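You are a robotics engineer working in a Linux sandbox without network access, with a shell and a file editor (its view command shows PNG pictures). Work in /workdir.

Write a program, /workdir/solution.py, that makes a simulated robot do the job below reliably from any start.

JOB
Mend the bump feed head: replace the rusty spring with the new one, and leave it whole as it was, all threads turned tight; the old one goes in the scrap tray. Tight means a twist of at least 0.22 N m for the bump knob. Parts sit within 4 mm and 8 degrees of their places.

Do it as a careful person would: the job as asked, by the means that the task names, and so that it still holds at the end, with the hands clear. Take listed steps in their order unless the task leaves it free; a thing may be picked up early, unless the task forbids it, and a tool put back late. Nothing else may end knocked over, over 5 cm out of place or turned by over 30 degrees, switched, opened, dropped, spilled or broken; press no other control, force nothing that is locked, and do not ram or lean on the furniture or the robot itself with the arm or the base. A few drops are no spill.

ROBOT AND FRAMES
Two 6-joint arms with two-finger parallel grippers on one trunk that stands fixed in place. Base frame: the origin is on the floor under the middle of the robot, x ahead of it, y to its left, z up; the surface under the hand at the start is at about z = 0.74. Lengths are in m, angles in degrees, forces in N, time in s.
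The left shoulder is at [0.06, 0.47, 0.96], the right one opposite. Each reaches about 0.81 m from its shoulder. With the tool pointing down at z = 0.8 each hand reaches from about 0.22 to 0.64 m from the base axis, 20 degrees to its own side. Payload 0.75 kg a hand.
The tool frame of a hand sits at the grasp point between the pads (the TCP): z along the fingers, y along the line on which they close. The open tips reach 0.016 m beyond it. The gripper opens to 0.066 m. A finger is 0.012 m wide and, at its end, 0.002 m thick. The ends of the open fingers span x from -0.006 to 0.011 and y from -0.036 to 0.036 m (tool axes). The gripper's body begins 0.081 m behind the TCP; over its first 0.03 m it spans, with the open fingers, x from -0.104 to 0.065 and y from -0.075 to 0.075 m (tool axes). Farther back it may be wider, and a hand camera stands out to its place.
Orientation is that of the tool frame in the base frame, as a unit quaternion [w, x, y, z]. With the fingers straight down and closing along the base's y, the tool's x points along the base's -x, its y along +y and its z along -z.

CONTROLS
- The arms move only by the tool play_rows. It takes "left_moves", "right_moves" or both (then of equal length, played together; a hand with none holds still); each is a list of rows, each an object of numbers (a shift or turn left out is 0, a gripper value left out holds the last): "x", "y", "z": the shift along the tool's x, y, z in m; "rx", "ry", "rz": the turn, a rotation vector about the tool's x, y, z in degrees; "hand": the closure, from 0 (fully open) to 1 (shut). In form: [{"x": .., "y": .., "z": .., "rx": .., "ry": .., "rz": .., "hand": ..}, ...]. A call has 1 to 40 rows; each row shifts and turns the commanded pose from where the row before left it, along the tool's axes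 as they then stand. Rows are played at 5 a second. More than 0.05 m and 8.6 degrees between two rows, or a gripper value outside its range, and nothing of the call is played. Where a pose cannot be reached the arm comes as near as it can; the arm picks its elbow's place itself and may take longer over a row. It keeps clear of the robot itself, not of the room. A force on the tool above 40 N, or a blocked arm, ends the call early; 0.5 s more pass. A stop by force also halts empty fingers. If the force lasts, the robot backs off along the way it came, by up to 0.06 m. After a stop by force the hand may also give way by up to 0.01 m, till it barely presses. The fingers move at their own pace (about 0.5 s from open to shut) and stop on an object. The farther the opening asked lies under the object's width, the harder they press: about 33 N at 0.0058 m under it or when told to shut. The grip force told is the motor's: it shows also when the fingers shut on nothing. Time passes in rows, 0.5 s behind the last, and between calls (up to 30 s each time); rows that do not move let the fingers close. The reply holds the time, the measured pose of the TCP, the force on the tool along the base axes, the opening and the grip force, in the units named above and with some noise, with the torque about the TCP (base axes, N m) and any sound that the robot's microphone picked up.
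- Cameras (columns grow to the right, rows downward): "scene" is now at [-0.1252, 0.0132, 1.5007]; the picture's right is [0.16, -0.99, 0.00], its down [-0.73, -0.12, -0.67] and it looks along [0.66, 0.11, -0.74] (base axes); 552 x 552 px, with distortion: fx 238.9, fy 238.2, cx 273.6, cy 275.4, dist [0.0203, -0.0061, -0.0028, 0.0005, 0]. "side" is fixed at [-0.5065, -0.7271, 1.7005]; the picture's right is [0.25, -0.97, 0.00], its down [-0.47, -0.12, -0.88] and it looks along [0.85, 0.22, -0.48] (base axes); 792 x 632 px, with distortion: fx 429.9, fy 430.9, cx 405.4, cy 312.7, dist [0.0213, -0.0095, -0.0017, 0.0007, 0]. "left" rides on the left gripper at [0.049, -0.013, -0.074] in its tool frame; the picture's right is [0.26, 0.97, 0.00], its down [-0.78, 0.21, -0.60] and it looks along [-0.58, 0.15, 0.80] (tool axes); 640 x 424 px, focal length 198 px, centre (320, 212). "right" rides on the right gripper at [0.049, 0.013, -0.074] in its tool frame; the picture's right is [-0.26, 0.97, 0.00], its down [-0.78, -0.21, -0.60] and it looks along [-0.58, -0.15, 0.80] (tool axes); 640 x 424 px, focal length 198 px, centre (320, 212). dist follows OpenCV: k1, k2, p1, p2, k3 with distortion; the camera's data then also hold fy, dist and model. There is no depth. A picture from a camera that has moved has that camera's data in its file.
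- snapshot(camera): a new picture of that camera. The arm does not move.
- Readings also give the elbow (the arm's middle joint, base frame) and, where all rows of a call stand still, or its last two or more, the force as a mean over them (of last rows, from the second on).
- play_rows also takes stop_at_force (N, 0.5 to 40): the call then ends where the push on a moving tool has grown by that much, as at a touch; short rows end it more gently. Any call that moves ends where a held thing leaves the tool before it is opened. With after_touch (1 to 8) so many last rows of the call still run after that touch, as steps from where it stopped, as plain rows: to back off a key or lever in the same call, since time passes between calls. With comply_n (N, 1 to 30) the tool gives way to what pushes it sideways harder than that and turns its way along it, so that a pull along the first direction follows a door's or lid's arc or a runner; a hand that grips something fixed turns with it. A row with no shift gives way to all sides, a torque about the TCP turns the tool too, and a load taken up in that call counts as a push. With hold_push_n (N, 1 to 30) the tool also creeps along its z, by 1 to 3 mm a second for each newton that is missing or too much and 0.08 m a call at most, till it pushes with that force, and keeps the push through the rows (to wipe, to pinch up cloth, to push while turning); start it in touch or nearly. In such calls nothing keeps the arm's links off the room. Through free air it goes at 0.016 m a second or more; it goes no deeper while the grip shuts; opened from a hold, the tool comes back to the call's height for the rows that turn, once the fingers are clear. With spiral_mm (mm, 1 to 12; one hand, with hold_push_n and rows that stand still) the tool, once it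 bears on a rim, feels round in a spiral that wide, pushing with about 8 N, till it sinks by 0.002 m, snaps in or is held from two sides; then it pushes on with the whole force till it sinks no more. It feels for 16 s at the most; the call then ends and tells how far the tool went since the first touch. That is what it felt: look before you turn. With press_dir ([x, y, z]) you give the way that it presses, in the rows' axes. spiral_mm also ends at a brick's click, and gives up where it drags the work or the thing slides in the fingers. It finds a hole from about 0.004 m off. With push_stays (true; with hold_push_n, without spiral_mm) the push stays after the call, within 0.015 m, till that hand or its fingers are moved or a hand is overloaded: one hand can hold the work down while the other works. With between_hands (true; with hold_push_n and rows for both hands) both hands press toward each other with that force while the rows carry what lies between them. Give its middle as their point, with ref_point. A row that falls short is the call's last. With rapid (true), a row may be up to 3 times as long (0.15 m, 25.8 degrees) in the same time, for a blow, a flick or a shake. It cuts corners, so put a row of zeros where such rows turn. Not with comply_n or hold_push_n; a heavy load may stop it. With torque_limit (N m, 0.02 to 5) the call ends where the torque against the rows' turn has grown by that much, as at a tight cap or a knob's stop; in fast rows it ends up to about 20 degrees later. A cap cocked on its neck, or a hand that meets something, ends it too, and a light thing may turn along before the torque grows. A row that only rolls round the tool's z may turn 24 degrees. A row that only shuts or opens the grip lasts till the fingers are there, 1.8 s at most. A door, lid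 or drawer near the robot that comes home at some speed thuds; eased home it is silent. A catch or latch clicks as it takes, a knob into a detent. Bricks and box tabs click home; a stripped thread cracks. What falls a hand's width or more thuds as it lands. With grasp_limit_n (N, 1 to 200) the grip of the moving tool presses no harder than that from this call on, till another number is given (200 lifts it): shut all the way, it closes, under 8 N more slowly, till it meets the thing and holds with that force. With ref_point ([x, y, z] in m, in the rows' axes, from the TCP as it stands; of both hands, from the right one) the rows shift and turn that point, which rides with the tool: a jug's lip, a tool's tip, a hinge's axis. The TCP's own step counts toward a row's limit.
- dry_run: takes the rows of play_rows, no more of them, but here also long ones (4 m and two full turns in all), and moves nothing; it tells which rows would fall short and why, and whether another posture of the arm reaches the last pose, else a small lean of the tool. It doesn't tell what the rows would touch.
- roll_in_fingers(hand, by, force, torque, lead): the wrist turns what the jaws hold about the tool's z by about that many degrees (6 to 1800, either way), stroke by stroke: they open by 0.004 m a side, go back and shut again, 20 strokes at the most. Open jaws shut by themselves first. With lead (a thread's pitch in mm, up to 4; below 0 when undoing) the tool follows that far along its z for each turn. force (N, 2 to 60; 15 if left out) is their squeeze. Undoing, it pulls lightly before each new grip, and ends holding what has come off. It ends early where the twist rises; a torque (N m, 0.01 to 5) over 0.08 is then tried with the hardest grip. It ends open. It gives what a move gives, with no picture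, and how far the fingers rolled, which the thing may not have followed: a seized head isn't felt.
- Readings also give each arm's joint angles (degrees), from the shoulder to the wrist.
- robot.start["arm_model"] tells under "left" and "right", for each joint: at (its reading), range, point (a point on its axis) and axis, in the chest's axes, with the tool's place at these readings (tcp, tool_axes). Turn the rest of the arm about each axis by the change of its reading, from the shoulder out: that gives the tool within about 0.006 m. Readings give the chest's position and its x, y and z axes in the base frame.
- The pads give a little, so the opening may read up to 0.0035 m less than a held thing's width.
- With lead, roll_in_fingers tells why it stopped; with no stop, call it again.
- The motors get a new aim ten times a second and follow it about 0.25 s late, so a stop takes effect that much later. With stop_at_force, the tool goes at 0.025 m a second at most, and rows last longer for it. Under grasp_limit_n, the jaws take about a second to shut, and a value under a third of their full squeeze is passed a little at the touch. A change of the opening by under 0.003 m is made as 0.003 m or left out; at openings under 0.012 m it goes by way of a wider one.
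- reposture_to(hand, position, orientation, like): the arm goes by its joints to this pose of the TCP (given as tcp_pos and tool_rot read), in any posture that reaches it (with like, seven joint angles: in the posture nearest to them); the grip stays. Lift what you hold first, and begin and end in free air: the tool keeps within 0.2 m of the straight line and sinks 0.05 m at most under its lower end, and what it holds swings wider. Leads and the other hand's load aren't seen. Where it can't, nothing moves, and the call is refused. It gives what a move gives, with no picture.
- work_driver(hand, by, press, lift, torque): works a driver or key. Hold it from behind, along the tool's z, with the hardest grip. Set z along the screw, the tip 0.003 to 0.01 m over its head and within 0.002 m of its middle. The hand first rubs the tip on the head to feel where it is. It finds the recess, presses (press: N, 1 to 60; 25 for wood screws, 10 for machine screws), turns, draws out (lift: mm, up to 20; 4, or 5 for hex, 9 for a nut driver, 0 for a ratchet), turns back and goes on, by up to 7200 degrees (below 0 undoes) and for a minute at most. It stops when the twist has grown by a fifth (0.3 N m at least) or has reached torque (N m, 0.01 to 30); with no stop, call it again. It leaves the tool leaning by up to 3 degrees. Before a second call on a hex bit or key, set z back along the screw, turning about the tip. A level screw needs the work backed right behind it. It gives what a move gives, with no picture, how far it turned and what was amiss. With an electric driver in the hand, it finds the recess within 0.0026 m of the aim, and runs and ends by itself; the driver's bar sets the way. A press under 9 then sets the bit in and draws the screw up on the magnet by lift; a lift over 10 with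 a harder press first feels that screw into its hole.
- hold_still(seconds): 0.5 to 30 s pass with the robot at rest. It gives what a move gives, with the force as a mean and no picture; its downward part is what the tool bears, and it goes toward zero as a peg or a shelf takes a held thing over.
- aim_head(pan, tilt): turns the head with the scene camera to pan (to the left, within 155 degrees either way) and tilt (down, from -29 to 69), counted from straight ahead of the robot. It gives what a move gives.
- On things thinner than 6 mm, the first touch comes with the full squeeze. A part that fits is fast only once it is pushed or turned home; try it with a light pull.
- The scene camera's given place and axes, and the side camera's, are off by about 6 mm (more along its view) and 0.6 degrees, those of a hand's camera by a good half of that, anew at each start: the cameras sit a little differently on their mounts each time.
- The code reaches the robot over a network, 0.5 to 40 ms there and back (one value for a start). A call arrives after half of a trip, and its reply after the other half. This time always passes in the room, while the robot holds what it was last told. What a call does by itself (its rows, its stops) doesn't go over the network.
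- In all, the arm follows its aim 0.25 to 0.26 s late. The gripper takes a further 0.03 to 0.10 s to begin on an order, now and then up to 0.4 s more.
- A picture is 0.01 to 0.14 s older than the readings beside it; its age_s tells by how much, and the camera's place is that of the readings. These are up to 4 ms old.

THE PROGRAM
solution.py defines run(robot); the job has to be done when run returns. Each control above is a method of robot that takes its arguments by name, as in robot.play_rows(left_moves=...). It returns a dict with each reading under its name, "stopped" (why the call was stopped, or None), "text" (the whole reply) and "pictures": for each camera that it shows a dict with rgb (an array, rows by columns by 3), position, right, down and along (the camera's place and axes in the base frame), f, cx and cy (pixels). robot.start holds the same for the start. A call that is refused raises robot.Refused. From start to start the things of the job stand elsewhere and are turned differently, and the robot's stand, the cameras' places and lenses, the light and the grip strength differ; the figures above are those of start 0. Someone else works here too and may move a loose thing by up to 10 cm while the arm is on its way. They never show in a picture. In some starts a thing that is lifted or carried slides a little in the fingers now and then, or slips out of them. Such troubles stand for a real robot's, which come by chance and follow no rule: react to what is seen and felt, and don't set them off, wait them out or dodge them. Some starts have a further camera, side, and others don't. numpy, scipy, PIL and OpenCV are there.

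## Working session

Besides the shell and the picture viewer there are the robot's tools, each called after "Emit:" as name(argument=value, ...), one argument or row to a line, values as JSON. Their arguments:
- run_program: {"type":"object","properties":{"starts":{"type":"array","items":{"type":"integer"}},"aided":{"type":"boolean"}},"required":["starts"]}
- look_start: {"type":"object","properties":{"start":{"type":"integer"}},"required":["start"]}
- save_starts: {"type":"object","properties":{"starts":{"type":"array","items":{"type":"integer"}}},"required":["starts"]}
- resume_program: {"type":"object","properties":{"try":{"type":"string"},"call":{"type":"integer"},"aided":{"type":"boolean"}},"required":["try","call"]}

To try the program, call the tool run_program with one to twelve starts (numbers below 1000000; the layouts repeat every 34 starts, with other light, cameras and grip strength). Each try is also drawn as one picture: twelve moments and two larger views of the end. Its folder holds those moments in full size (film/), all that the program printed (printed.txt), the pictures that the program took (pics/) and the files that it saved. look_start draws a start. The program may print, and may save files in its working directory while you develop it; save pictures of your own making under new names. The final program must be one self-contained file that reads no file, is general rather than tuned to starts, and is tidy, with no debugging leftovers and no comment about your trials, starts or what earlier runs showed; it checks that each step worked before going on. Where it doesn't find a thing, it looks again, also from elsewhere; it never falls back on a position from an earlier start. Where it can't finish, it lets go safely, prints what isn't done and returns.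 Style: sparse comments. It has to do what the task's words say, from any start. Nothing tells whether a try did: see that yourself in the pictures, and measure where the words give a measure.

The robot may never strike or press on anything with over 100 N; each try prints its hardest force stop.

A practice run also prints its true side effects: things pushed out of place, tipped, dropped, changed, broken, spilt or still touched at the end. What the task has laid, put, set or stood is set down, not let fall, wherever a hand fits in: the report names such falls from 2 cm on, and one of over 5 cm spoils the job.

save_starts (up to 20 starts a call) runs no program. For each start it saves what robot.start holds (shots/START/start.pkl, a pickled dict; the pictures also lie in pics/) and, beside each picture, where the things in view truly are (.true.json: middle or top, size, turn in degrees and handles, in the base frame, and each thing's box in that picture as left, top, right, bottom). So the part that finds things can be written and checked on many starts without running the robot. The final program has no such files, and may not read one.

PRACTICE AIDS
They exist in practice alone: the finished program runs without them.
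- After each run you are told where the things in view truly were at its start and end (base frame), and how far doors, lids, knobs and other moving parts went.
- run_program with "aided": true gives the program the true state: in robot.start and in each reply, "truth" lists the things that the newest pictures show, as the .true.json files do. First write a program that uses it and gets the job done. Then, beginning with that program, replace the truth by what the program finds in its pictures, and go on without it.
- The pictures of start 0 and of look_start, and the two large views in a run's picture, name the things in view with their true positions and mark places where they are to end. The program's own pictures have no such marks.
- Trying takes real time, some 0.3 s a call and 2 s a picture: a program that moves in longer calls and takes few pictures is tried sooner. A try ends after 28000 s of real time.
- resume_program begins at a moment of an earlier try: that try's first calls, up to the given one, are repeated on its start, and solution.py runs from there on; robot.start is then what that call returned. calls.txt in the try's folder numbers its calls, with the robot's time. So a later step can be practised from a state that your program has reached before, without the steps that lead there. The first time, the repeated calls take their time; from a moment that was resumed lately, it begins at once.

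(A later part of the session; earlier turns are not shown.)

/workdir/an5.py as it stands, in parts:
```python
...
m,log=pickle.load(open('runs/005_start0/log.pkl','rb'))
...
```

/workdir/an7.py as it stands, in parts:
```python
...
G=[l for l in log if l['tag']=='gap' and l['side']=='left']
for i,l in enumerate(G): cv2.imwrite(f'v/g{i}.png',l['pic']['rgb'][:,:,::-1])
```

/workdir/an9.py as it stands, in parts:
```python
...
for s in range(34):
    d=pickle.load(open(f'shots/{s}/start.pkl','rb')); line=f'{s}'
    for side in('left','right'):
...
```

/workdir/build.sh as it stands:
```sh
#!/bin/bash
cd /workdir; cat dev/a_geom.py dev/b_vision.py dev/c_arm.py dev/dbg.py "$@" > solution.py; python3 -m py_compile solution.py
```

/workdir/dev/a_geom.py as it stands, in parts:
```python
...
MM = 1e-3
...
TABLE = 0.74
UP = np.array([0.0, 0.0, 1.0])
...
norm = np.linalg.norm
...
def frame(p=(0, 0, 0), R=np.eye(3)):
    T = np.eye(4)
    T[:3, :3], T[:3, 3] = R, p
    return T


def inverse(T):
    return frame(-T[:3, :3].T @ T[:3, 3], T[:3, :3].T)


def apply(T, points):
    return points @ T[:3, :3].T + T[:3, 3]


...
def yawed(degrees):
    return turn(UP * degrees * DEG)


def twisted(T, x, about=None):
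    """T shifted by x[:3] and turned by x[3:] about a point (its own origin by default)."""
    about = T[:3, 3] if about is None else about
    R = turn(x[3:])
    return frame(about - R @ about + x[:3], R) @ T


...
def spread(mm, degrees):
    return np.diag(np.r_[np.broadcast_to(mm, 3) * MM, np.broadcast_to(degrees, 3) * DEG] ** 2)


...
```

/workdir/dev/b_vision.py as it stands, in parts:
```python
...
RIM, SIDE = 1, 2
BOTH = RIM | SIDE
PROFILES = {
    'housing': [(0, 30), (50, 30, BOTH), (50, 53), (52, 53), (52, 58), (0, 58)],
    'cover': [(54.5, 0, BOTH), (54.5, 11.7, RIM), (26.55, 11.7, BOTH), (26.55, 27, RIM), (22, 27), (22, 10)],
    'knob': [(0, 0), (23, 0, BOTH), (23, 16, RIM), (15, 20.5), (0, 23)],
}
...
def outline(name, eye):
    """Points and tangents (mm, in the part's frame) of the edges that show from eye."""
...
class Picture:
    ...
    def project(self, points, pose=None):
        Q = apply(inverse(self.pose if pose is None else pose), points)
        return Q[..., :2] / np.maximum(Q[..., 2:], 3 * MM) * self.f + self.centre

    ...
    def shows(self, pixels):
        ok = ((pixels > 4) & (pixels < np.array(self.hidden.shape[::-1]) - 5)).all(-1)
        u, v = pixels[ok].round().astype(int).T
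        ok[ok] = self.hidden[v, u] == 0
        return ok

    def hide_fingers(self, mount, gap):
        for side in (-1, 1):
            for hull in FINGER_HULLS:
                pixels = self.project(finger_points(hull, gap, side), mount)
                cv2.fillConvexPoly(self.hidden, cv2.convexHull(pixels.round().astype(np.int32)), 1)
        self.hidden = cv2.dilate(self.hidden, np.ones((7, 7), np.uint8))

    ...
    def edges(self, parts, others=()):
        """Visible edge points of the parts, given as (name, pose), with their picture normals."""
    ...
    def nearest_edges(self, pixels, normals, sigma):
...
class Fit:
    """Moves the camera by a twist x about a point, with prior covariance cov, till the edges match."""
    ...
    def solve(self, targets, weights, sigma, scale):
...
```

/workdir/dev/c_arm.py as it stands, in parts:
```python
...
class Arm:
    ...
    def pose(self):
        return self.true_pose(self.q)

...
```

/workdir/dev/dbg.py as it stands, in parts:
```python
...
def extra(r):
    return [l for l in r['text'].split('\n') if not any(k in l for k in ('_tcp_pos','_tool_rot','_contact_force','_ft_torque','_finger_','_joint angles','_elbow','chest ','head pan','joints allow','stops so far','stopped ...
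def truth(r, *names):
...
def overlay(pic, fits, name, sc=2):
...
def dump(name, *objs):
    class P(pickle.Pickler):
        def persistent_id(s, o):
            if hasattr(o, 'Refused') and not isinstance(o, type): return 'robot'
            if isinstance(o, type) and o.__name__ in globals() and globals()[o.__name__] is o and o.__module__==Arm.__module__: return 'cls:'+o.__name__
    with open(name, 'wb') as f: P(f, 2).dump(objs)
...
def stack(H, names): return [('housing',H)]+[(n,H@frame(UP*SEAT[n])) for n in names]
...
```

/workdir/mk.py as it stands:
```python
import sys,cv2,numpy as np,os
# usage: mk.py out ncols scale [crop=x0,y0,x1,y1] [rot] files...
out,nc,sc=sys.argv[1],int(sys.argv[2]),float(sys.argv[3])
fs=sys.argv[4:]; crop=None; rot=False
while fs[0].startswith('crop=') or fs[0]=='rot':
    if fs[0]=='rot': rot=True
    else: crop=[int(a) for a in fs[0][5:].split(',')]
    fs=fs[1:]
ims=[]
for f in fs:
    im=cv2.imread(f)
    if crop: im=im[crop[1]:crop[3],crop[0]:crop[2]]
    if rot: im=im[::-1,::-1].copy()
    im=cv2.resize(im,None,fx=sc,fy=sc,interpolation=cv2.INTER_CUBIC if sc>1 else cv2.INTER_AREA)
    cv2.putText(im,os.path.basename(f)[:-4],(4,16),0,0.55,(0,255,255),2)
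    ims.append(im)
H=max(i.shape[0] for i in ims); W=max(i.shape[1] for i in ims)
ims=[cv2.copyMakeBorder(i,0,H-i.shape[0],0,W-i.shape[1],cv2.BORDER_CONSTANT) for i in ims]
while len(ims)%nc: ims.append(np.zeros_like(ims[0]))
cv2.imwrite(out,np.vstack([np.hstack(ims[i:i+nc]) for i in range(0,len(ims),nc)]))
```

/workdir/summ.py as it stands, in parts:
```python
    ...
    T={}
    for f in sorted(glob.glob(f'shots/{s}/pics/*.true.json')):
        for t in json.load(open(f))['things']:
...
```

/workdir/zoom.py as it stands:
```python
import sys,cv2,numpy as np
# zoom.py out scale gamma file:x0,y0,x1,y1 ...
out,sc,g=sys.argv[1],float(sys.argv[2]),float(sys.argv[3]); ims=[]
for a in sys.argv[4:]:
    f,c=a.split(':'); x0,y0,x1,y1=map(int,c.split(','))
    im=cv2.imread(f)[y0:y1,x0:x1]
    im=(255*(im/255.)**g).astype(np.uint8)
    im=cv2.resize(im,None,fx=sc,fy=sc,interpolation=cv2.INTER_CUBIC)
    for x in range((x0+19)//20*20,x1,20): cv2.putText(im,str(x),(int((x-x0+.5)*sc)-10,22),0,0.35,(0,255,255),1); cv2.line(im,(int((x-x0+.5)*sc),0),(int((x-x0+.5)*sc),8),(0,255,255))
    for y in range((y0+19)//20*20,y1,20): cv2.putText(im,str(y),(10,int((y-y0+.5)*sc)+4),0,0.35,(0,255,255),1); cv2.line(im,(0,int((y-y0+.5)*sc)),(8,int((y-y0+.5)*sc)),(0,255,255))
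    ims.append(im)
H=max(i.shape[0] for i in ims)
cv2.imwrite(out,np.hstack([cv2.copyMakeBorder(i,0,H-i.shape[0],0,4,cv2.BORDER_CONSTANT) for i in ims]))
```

View /workdir/v/m.png

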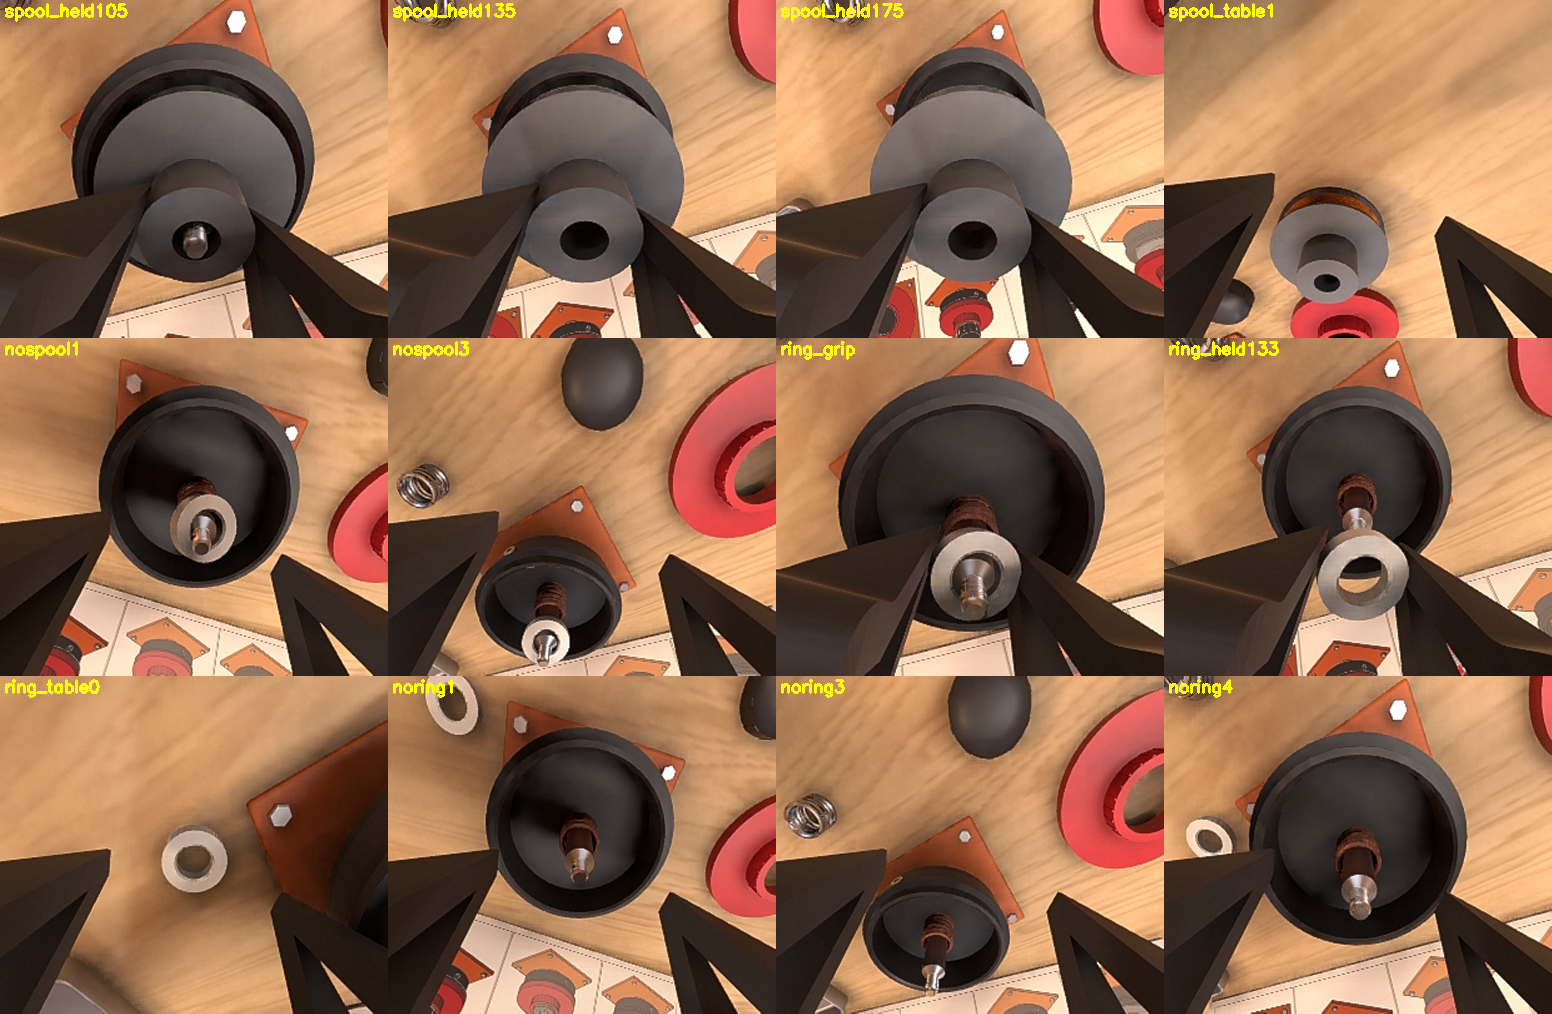

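```bash
cd /workdir/runs/011* && python3 ../../zoom.py ../../v/a.png 5 0.6 noring3.png:225,120,365,290 noring4.png:260,110,400,280 && python3 ../../zoom.py ../../v/b.png 5 0.6 spool_table1.png:240,155,365,275 ring_table0.png:285,120,365,200 noring3.png:170,105,230,165 && python3 -c "
import cv2,numpy as np
a=cv2.imread('../../v/a.png');b=cv2.imread('../../v/b.png');W=max(a.shape[1],b.shape[1])
cv2.imwrite('../../v/m.png',np.vstack([cv2.copyMakeBorder(i,0,0,0,W-i.shape[1],0) for i in (a,b)]))"; cat /workdir/an5.py
```

```text
from vis0 import *
from scipy.optimize import least_squares
import sys
G=dict(w=55,w2=60,bx=47,by=52,br=4.2,bz=6,h=4,hr=49.5,hz=31,lr=51,lz=53,cr=54.5,cz0=58,cz1=71,nr=27,nz=85,kr=23,kz0=88,kz1=107)
try: G.update(json.load(open('G1.json')))
except: pass
def model(G):
    g=type('g',(),G)
    base=dict(plate=(g.w,g.w2,g.h,g.bx,g.by,g.br,g.bz),lathe=[[(0,g.hz),(g.hr,g.hz,3),(g.hr,g.lz),(g.lr,g.lz,0),(g.lr,g.cz0),(0,g.cz0)]])
    cover=dict(lathe=[[(0,g.cz0),(g.cr,g.cz0,3),(g.cr,g.cz1,1),(g.nr,g.cz1,3,48),(g.nr,g.nz,1,48),(20,g.nz),(20,g.kz0)]])
    knob=dict(lathe=[[(0,g.kz0),(g.kr,g.kz0,3,48),(g.kr,g.kz1,1,48),(15,110.5),(0,112)]])
    H=frame([.42,.08,.74]); return [(base,H),(cover,H),(knob,H)]
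m,log=pickle.load(open('runs/005_start0/log.pkl','rb'))
g0=[l for l in log if l['tag']=='gap'][0]['pic']['rgb']
mask=np.zeros((424,640),np.uint8)
cv2.fillPoly(mask,[np.array([(257,159),(257,176),(150,375),(118,424),(0,424),(0,178),(85,179)]),np.array([(397,193),(387,208),(425,400),(440,424),(640,424),(640,300),(580,283),(540,275)])],1)
mask=cv2.dilate(mask,np.ones((9,9),np.uint8))>0
pics=[loadpic('runs/003_start0/pics/'+n+'_left') for n in '018 020 026 028 031 034 036 039'.split()]+[Pic(l['pic']) for l in log if l['tag']=='roll'][:20:2]
for p in pics: p.mask=mask
if __name__=='__main__':
  B=model(G); res=[]
  for p in pics:
    r=refine(p,B,[.008]*3+[.05]*3,p.read[:3,3],sigs=(30,8,6,4,3,2,1.5,1.5),search=20); res.append(r)
  for rep in range(12):
    keys=[k for k in G if k not in('cr','lr','lz','cz0')]
    def f(z,i):
        G2=dict(G); G2.update(zip(keys,z[:len(keys)])); B=model(G2); p=pics[i]; r=res[i]
        T=twist(z[len(keys):],p.T[:3,3])@p.T
        P=np.zeros((len(r['P']),3))
        for bi,(b,Tb) in enumerate(B):
            k=r['ids'][:,0]==bi; P[k]=move(Tb,outline(b,move(inv(Tb),p.T[:3,3])/MM)[0][r['ids'][k,1]]*MM)
        return ((p.px(P,T)-r['tgt'])*r['N']).sum(1)
    n=len(keys); H=np.zeros((n+6*len(pics),)*2); b=np.zeros(len(H)); z0=np.r_[[G[k] for k in keys],np.zeros(6)]
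    for i in range(len(pics)):
        r0=f(z0,i); J=np.array([(f(z0+1e-5*e,i)-r0)/1e-5 for e in np.eye(n+6)]).T
        W=res[i]['w']/(1+(r0/1.)**2); ix=np.r_[:n,n+6*i:n+6*i+6]
        H[np.ix_(ix,ix)]+=J.T@(J*W[:,None]); b[ix]+=J.T@(W*r0)
    H[:n,:n]+=np.eye(n)*.05; d=-np.linalg.solve(H,b)
    for k,v in zip(keys,d): G[k]=round(G[k]+v,2)
    B=model(G)
    for i,p in enumerate(pics):
        p.T=twist(d[n+6*i:n+6*i+6],p.T[:3,3])@p.T; res[i]=refine(p,B,[.008]*3+[.05]*3,p.T[:3,3],sigs=(3,2,1.5) if rep<8 else (1.5,1))
    print({k:float(v) for k,v in G.items()},np.mean([r['q'] for r in res]))
  json.dump(G,open('G1.json','w'))
  for p,r in zip(pics,res):
    D=p.T@inv(p.read); print((p.T[:3,3]-p.read[:3,3])*1e3,Rot.from_matrix(D[:3,:3]).as_rotvec(degrees=True),'sd',np.sqrt(np.diag(r['cov']))*[1e3,1e3,1e3,57,57,57],round(r['q'],2))
  tile([draw(pics[i],res[i],sc=2.5) for i in (0,3,5,6,7,8,12,16,17)],3,'v/a.png')
```

View /workdir/v/m.png

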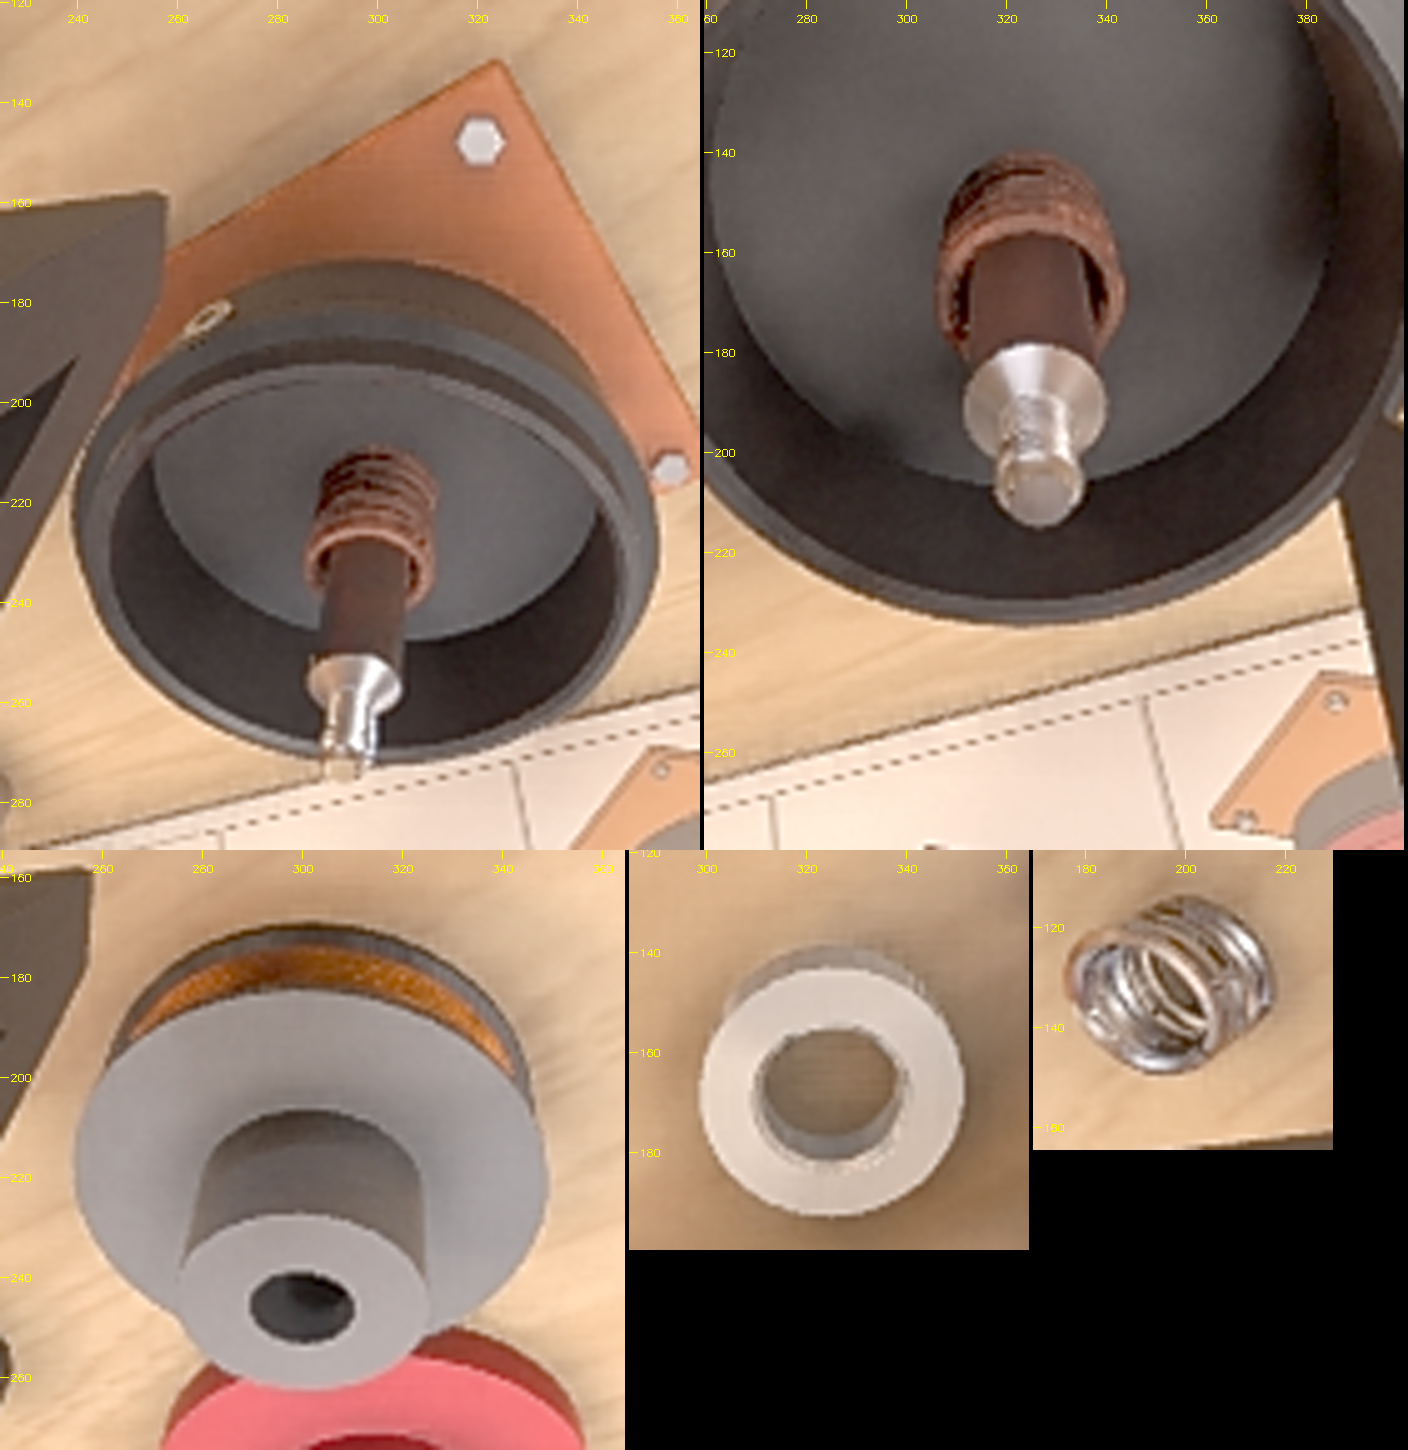

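```bash
cd /workdir && cat > geo.py <<'EOF'
import sys,pickle,glob,json
exec(open('dev/a_geom.py').read()+open('dev/b_vision.py').read())
exec(open('dev/dbg.py').read())
_ring=ring_of
def ring_of(r,z,n,c=(0,0)): return _ring(r,z,64 if c==(0,0) else n,c) if isinstance(c,tuple) else _ring(r,z,n,c)
_line=line_of
def line_of(a,b,n): return _line(a,b,30 if n==30 else 8)
def load(f):
    d=pickle.load(open(f+'.pkl','rb'))
    p=Picture(dict(rgb=d['rgb'],f=d['f'],cx=d['centre'][0]+.5,cy=d['centre'][1]+.5,position=d['pose'][:3,3],right=d['pose'][:3,0],down=d['pose'][:3,1],along=d['pose'][:3,2]))
    p.hide_fingers(d['mount'],d['gap']); p.tool=d['tool']; p.mount=d['mount']; p.name=f; p.gap=d['gap']; return p
G=dict(hz=30,hr=50,lz0=55,lr=52,lz1=59,tr=49.5,tz=63,ir=46,fz=34,ar=7,az=84,cz=89,sr=4,sz=104,
 s_r=41,s_h=22,s_hr=19,s_top=49.5,s_br=8,s_f=2, r_o=15,r_i=8.2,r_h=9, p_o=12,p_i=9,p_h=26, c_i=21, c_r=26.55,c_top=27,c_h=11.7, k_r=23,k_h=16,k_d=20.5,k_m=15)
fixed=['s_r','r_o','p_o','s_f','k_r','c_top']
try: G.update(json.load(open('G2.json')))
except: pass
def setG(G):
    g=type('g',(),G)
    PROFILES['housing']=[(0,g.hz),(g.hr,g.hz,BOTH),(g.hr,g.lz0),(g.lr,g.lz0+.01,BOTH),(g.lr,g.lz1,RIM),(g.tr,g.tz,RIM),(g.ir,g.tz,RIM),(g.ir,g.fz,RIM),(g.ar,g.fz,SIDE),(g.ar,g.az,RIM),(g.sr,g.cz,SIDE),(g.sr,g.sz,RIM),(0,g.sz)]
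    PROFILES['spool']=[(g.s_r,0,RIM),(g.s_r,g.s_f),(g.s_r-4,g.s_f),(g.s_r-4,g.s_h-g.s_f),(g.s_r,g.s_h-g.s_f),(g.s_r,g.s_h,RIM),(g.s_hr,g.s_h,BOTH),(g.s_hr,g.s_top,RIM),(g.s_br,g.s_top,RIM),(g.s_br,29)]
    PROFILES['ring']=[(g.r_i,0,RIM),(g.r_o,0,BOTH),(g.r_o,g.r_h,RIM),(g.r_i,g.r_h,RIM),(g.r_i,0)]
    PROFILES['spring']=[(g.p_i,0),(g.p_o,0,BOTH),(g.p_o,g.p_h,RIM),(g.p_i,g.p_h,RIM),(g.p_i,0)]
    PROFILES['cover']=[(54.5,0,BOTH),(54.5,g.c_h,RIM),(g.c_r,g.c_h,BOTH),(g.c_r,g.c_top,RIM),(g.c_i,g.c_top,RIM),(g.c_i,9)]
    PROFILES['knob']=[(0,0),(g.k_r,0,BOTH),(g.k_r,g.k_h,RIM),(g.k_m,g.k_d),(0,23)]
H=frame([.42,.08,.74]); on=lambda z: H@frame(UP*z*MM)
obs=[]
def add(f,parts,cov=spread(1.5,.4)): obs.append([load(f),parts,cov])
for i in range(5): add(f'runs/011_start0/noring{i}',[('housing',H),('spring',on(34))])
for i in range(5): add(f'runs/010_start0/nocover{i}',[('housing',H),('spool',frame([0,.0005,0])@on(40))])
for i in range(5): add(f'runs/009_start0/noknob{i}',[('housing',H),('spool',on(40)),('cover',on(58.3))])
for n in ('table0','table1','open'):
    add(f'runs/011_start0/spool_{n}',[('spool',frame([.311,.298,.74]))],spread(3,.6))
    add(f'runs/011_start0/ring_{n}',[('ring',frame([.375,-.011,.74]))],spread([3,3,.7],.4))
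add('runs/010_start0/cover_table',[('cover',frame([.41,.249,.74]))],spread(3,.6))
add('runs/009_start0/knob_table',[('knob',frame([.319,.178,.74]))],spread([3,3,.7],.4))
for n in ('0','2','3','4'): add('runs/007_start0/../009_start0/knob_held'+('' if n=='0' else n),None) if False else None
def points(p,parts,pose):
    eye=pose[:3,3]; out=[outline(n,apply(inverse(T),eye)/MM) for n,T in parts]
    return np.vstack([apply(T,o[0]*MM) for o,(n,T) in zip(out,parts)])
if __name__=='__main__':
  keys=[k for k in G if k not in fixed]; n=len(keys)
  for rep in range(10):
    setG(G); A=np.eye(n)*.1; b=np.zeros(n); fits=[]
    for o in obs:
        p,parts,cov=o
        f=Fit(p,lambda:p.edges(parts),parts[0][1][:3,3],cov,6 if rep==0 and cov[0,0]>4e-6 else 0,(3,2,2) if rep<5 else (2,1.5,1)); fits.append(f)
        if rep==0: p.pose=twisted(p.pose,f.x,f.about); continue
        start=p.pose; p.pose=pose=twisted(start,f.x,f.about)
        P,N=p.edges(parts); allP=points(p,parts,pose); idx=norm(P[:,None]-allP,axis=2).argmin(1)
        tg,w=p.nearest_edges(p.project(P),N,2.5 if rep<5 else 1.2)
        def res(G2,x=np.zeros(6)):
            setG(G2); T=twisted(pose,x,f.about); return ((p.project(points(p,parts,pose)[idx],T)-tg)*N).sum(1)
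        r=res(G); Jg=np.array([(res({**G,k:G[k]+1e-3})-r)/1e-3 for k in keys]).T; Jx=np.array([(res(G,1e-6*e)-r)/1e-6 for e in np.eye(6)]).T
        W=w/(1+(r/(1.5 if rep<5 else .7))**2); Pi=np.linalg.inv(cov)
        Axx=np.linalg.inv(Jx.T@(Jx*W[:,None])+Pi); Agx=Jg.T@(Jx*W[:,None])
        A+=Jg.T@(Jg*W[:,None])-Agx@Axx@Agx.T; b+=Jg.T@(W*r)-Agx@Axx@(Jx.T@(W*r)+Pi@f.x); p.pose=start
    d=-np.linalg.solve(A,b)
    for k,v in zip(keys,d): G[k]=float(G[k]+v)
  print({k:(round(G[k],1),round(float(s),1)) for k,s in zip(keys,np.sqrt(np.diag(np.linalg.inv(A))))},np.round([f.quality for f in fits],2))
  json.dump(G,open('G2.json','w'))
  for i,(o,f) in enumerate(zip(obs,fits)): overlay(o[0],[f],f'v/g{i}.png',3)
EOF
rm -f G2.json; time python3 geo.py && python3 mk.py v/m.png 3 0.75 crop=620,120,1320,860 v/g3.png v/g4.png v/g8.png v/g14.png v/g17.png v/g16.png
```

```text
{'hz': (29.8, 1.0), 'hr': (49.7, 0.3), 'lz0': (57.5, 0.2), 'lr': (54.2, 0.0), 'lz1': (57.5, 0.2), 'tr': (50.5, 0.1), 'tz': (64.1, 0.1), 'ir': (45.7, 0.0), 'fz': (34.2, 0.2), 'ar': (7.6, 0.0), 'az': (85.8, 0.2), 'cz': (89.0, 3.2), 'sr': (3.9, 0.0), 'sz': (101.3, 0.1), 's_h': (23.9, 0.1), 's_hr': (19.5, 0.0), 's_top': (49.4, 0.1), 's_br': (8.0, 0.0), 'r_i': (8.2, 0.1), 'r_h': (7.9, 0.2), 'p_i': (9.8, 0.1), 'p_h': (25.6, 0.2), 'c_i': (20.7, 0.1), 'c_r': (26.4, 0.0), 'c_h': (11.0, 0.2), 'k_h': (15.5, 0.6), 'k_d': (20.5, 3.2), 'k_m': (15.0, 3.2)} [0.8 0.8 0.8 0.8 0.8 0.7 0.8 0.7 0.8 0.8 0.8 0.8 0.8 0.8 0.8 0.8 0.9 0.9 0.9 0.9 0.8 0.8 0.8]
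real	0m14.891s
user	0m14.400s
sys	0m0.622s
```

View /workdir/v/m.png

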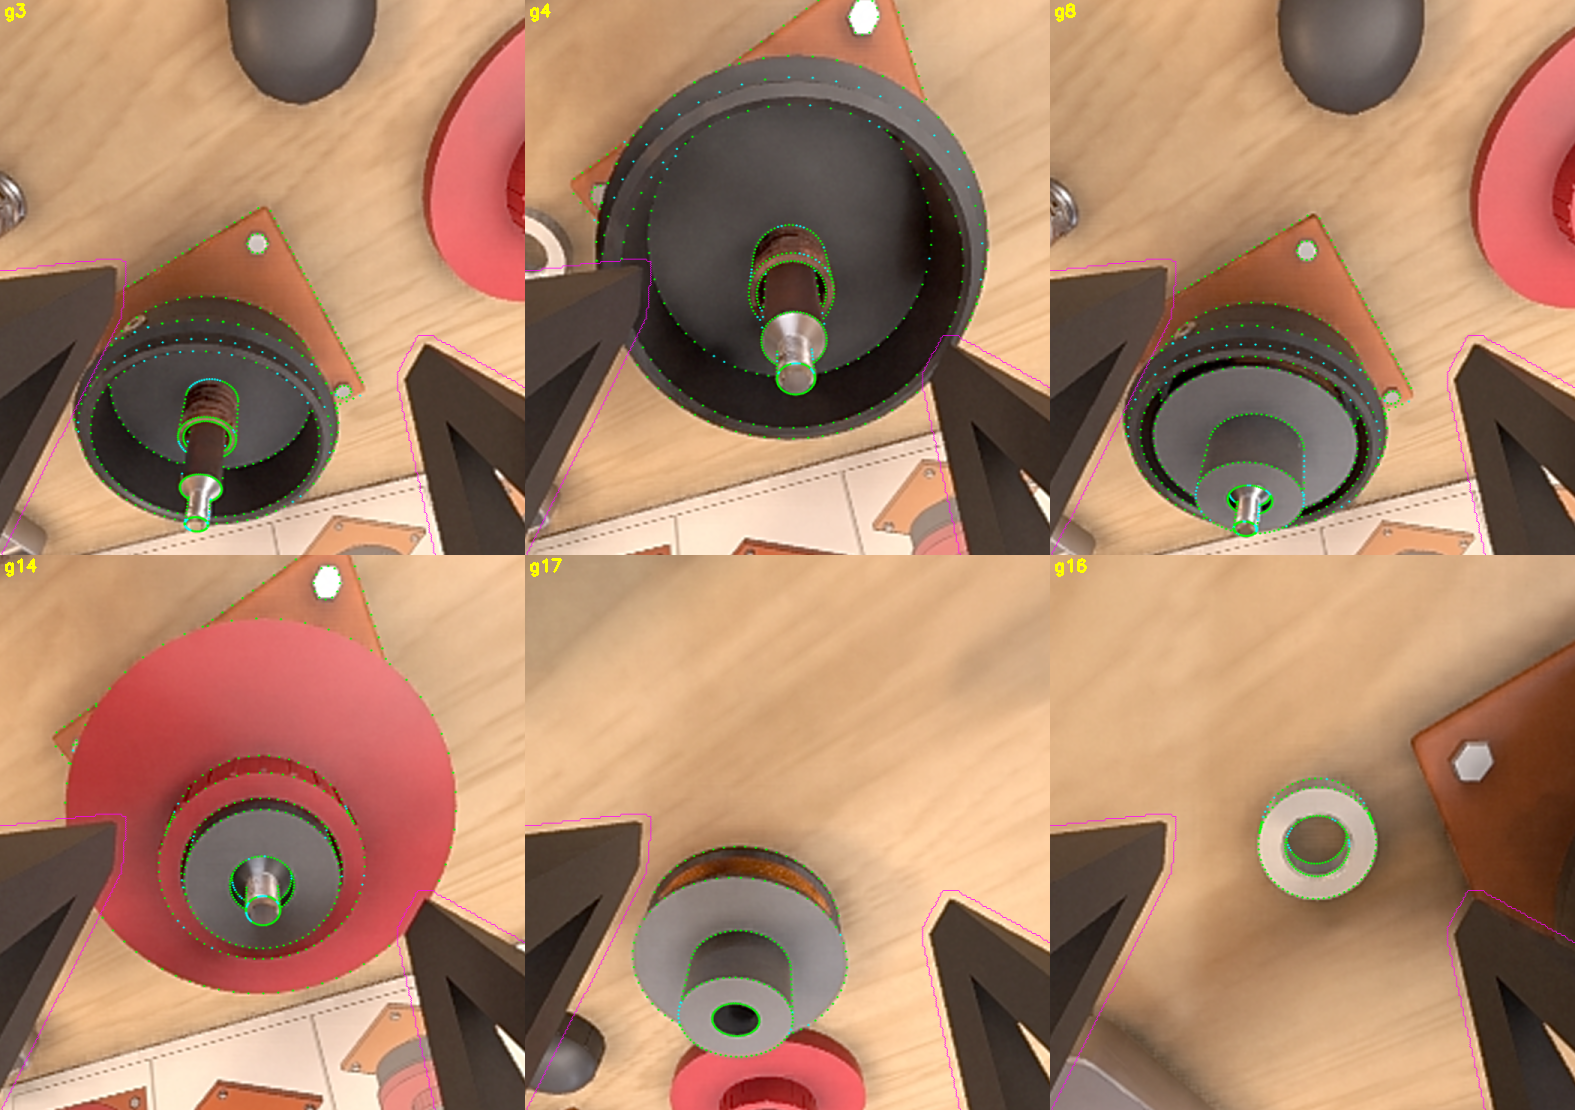

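```bash
cd /workdir && python3 - <<'EOF'
s=open('geo.py').read()
s=s.replace("(g.lr,g.lz0+.01,BOTH),(g.lr,g.lz1,RIM),(g.tr,g.tz,RIM)","(g.lr,g.lz0+.01),(g.lr,g.lz1,RIM),(g.wr,g.lz1,RIM),(g.wr,g.wz,RIM),(g.tr,g.tz,RIM)").replace("G=dict(hz=30,","G=dict(wr=50,wz=64.5,hz=30,").replace("fixed=[","fixed=['lz0',")
open('geo.py','w').write(s)
import json; G=json.load(open('G2.json')); G.update(lz0=55,lz1=58,wr=50,wz=64,tr=48,tz=66,ir=46); json.dump(G,open('G2.json','w'))
EOF
python3 geo.py && python3 mk.py v/m.png 3 0.75 crop=620,120,1320,860 v/g3.png v/g4.png v/g8.png
cat > ortho.py <<'EOF'
import pickle,json,glob,sys,numpy as np,cv2
exec(open('dev/a_geom.py').read()+open('dev/b_vision.py').read())
def things(s):
    T={}
    for f in sorted(glob.glob(f'shots/{s}/pics/*.true.json')):
        for t in json.load(open(f))['things']:
            if 'centre' in t: T[t['name']]=t
    return T
if __name__=='__main__':
  ims=[]
  for s in range(int(sys.argv[1]),int(sys.argv[2])):
    d=pickle.load(open(f'shots/{s}/start.pkl','rb')); T=things(s)
    res=.003; xs=np.arange(.8,.1,-res); ys=np.arange(.62,-.55,-res); X,Y=np.meshgrid(xs,ys,indexing='ij'); P=np.stack([X,Y,0*X+TABLE],-1)
    out=np.zeros(X.shape+(3,),np.uint8); best=np.full(X.shape,9.)
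    for side in ('left','right'):
        p=Picture(d['pictures'][side]); w,x,y,z=d[side+'_tool_rot']; tool=frame(d[side+'_tcp_pos'],Rotation.from_quat([x,y,z,w]).as_matrix())
        p.hide_fingers(inverse(tool)@p.pose,.066); uv=p.project(P); ok=p.shows(uv.reshape(-1,2)).reshape(X.shape)
        im=cv2.remap(p.rgb,uv.astype(np.float32),None,cv2.INTER_LINEAR); dist=norm(P-p.pose[:3,3],axis=2); k=ok&(dist<best); out[k]=im[k]; best[k]=dist[k]
    out=out[:,:,::-1].copy(); px=lambda q:(int((.62-q[1])/res),int((.8-q[0])/res))
    for n,t in T.items():
        c,sz=np.array(t['centre'][:2]),np.array(t['size'][:2])/2; R=yawed(t['yaw'])[:2,:2]
        if 'knob' not in n: cv2.polylines(out,[np.array([px(c+R@(sz*k)) for k in ((1,1),(1,-1),(-1,-1),(-1,1))])],True,(0,255,0),1)
    for y in (.47,-.47): cv2.circle(out,px((.06,y)),int(.59/res),(255,255,0),1)
    cv2.putText(out,str(s),(4,20),0,.7,(0,255,255),2); ims.append(cv2.copyMakeBorder(out,0,3,0,3,0,value=(255,255,255)))
  while len(ims)%4: ims.append(0*ims[0])
  cv2.imwrite(sys.argv[3],np.vstack([np.hstack(ims[i:i+4]) for i in range(0,len(ims),4)]))
EOF
python3 ortho.py 0 16 v/a.png; python3 ortho.py 16 34 v/b.png
```

```text
{'wr': (49.7, 0.1), 'wz': (65.6, 0.2), 'hz': (29.8, 1.0), 'hr': (49.8, 0.3), 'lr': (54.2, 0.1), 'lz1': (57.7, 0.2), 'tr': (46.6, 0.1), 'tz': (63.3, 0.1), 'ir': (46.0, 0.1), 'fz': (33.8, 0.2), 'ar': (7.6, 0.0), 'az': (85.9, 0.2), 'cz': (89.0, 3.2), 'sr': (3.9, 0.0), 'sz': (101.4, 0.1), 's_h': (24.1, 0.1), 's_hr': (19.5, 0.0), 's_top': (49.4, 0.1), 's_br': (8.0, 0.0), 'r_i': (8.1, 0.1), 'r_h': (7.8, 0.2), 'p_i': (9.8, 0.1), 'p_h': (25.7, 0.2), 'c_i': (20.7, 0.1), 'c_r': (26.4, 0.0), 'c_h': (11.0, 0.2), 'k_h': (15.3, 0.6), 'k_d': (20.5, 3.2), 'k_m': (15.0, 3.2)} [0.8 0.7 0.8 0.8 0.8 0.7 0.7 0.7 0.8 0.8 0.8 0.8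 0.8 0.8 0.8 0.8 0.9 0.9 0.9 0.9 0.8 0.8 0.8]
```

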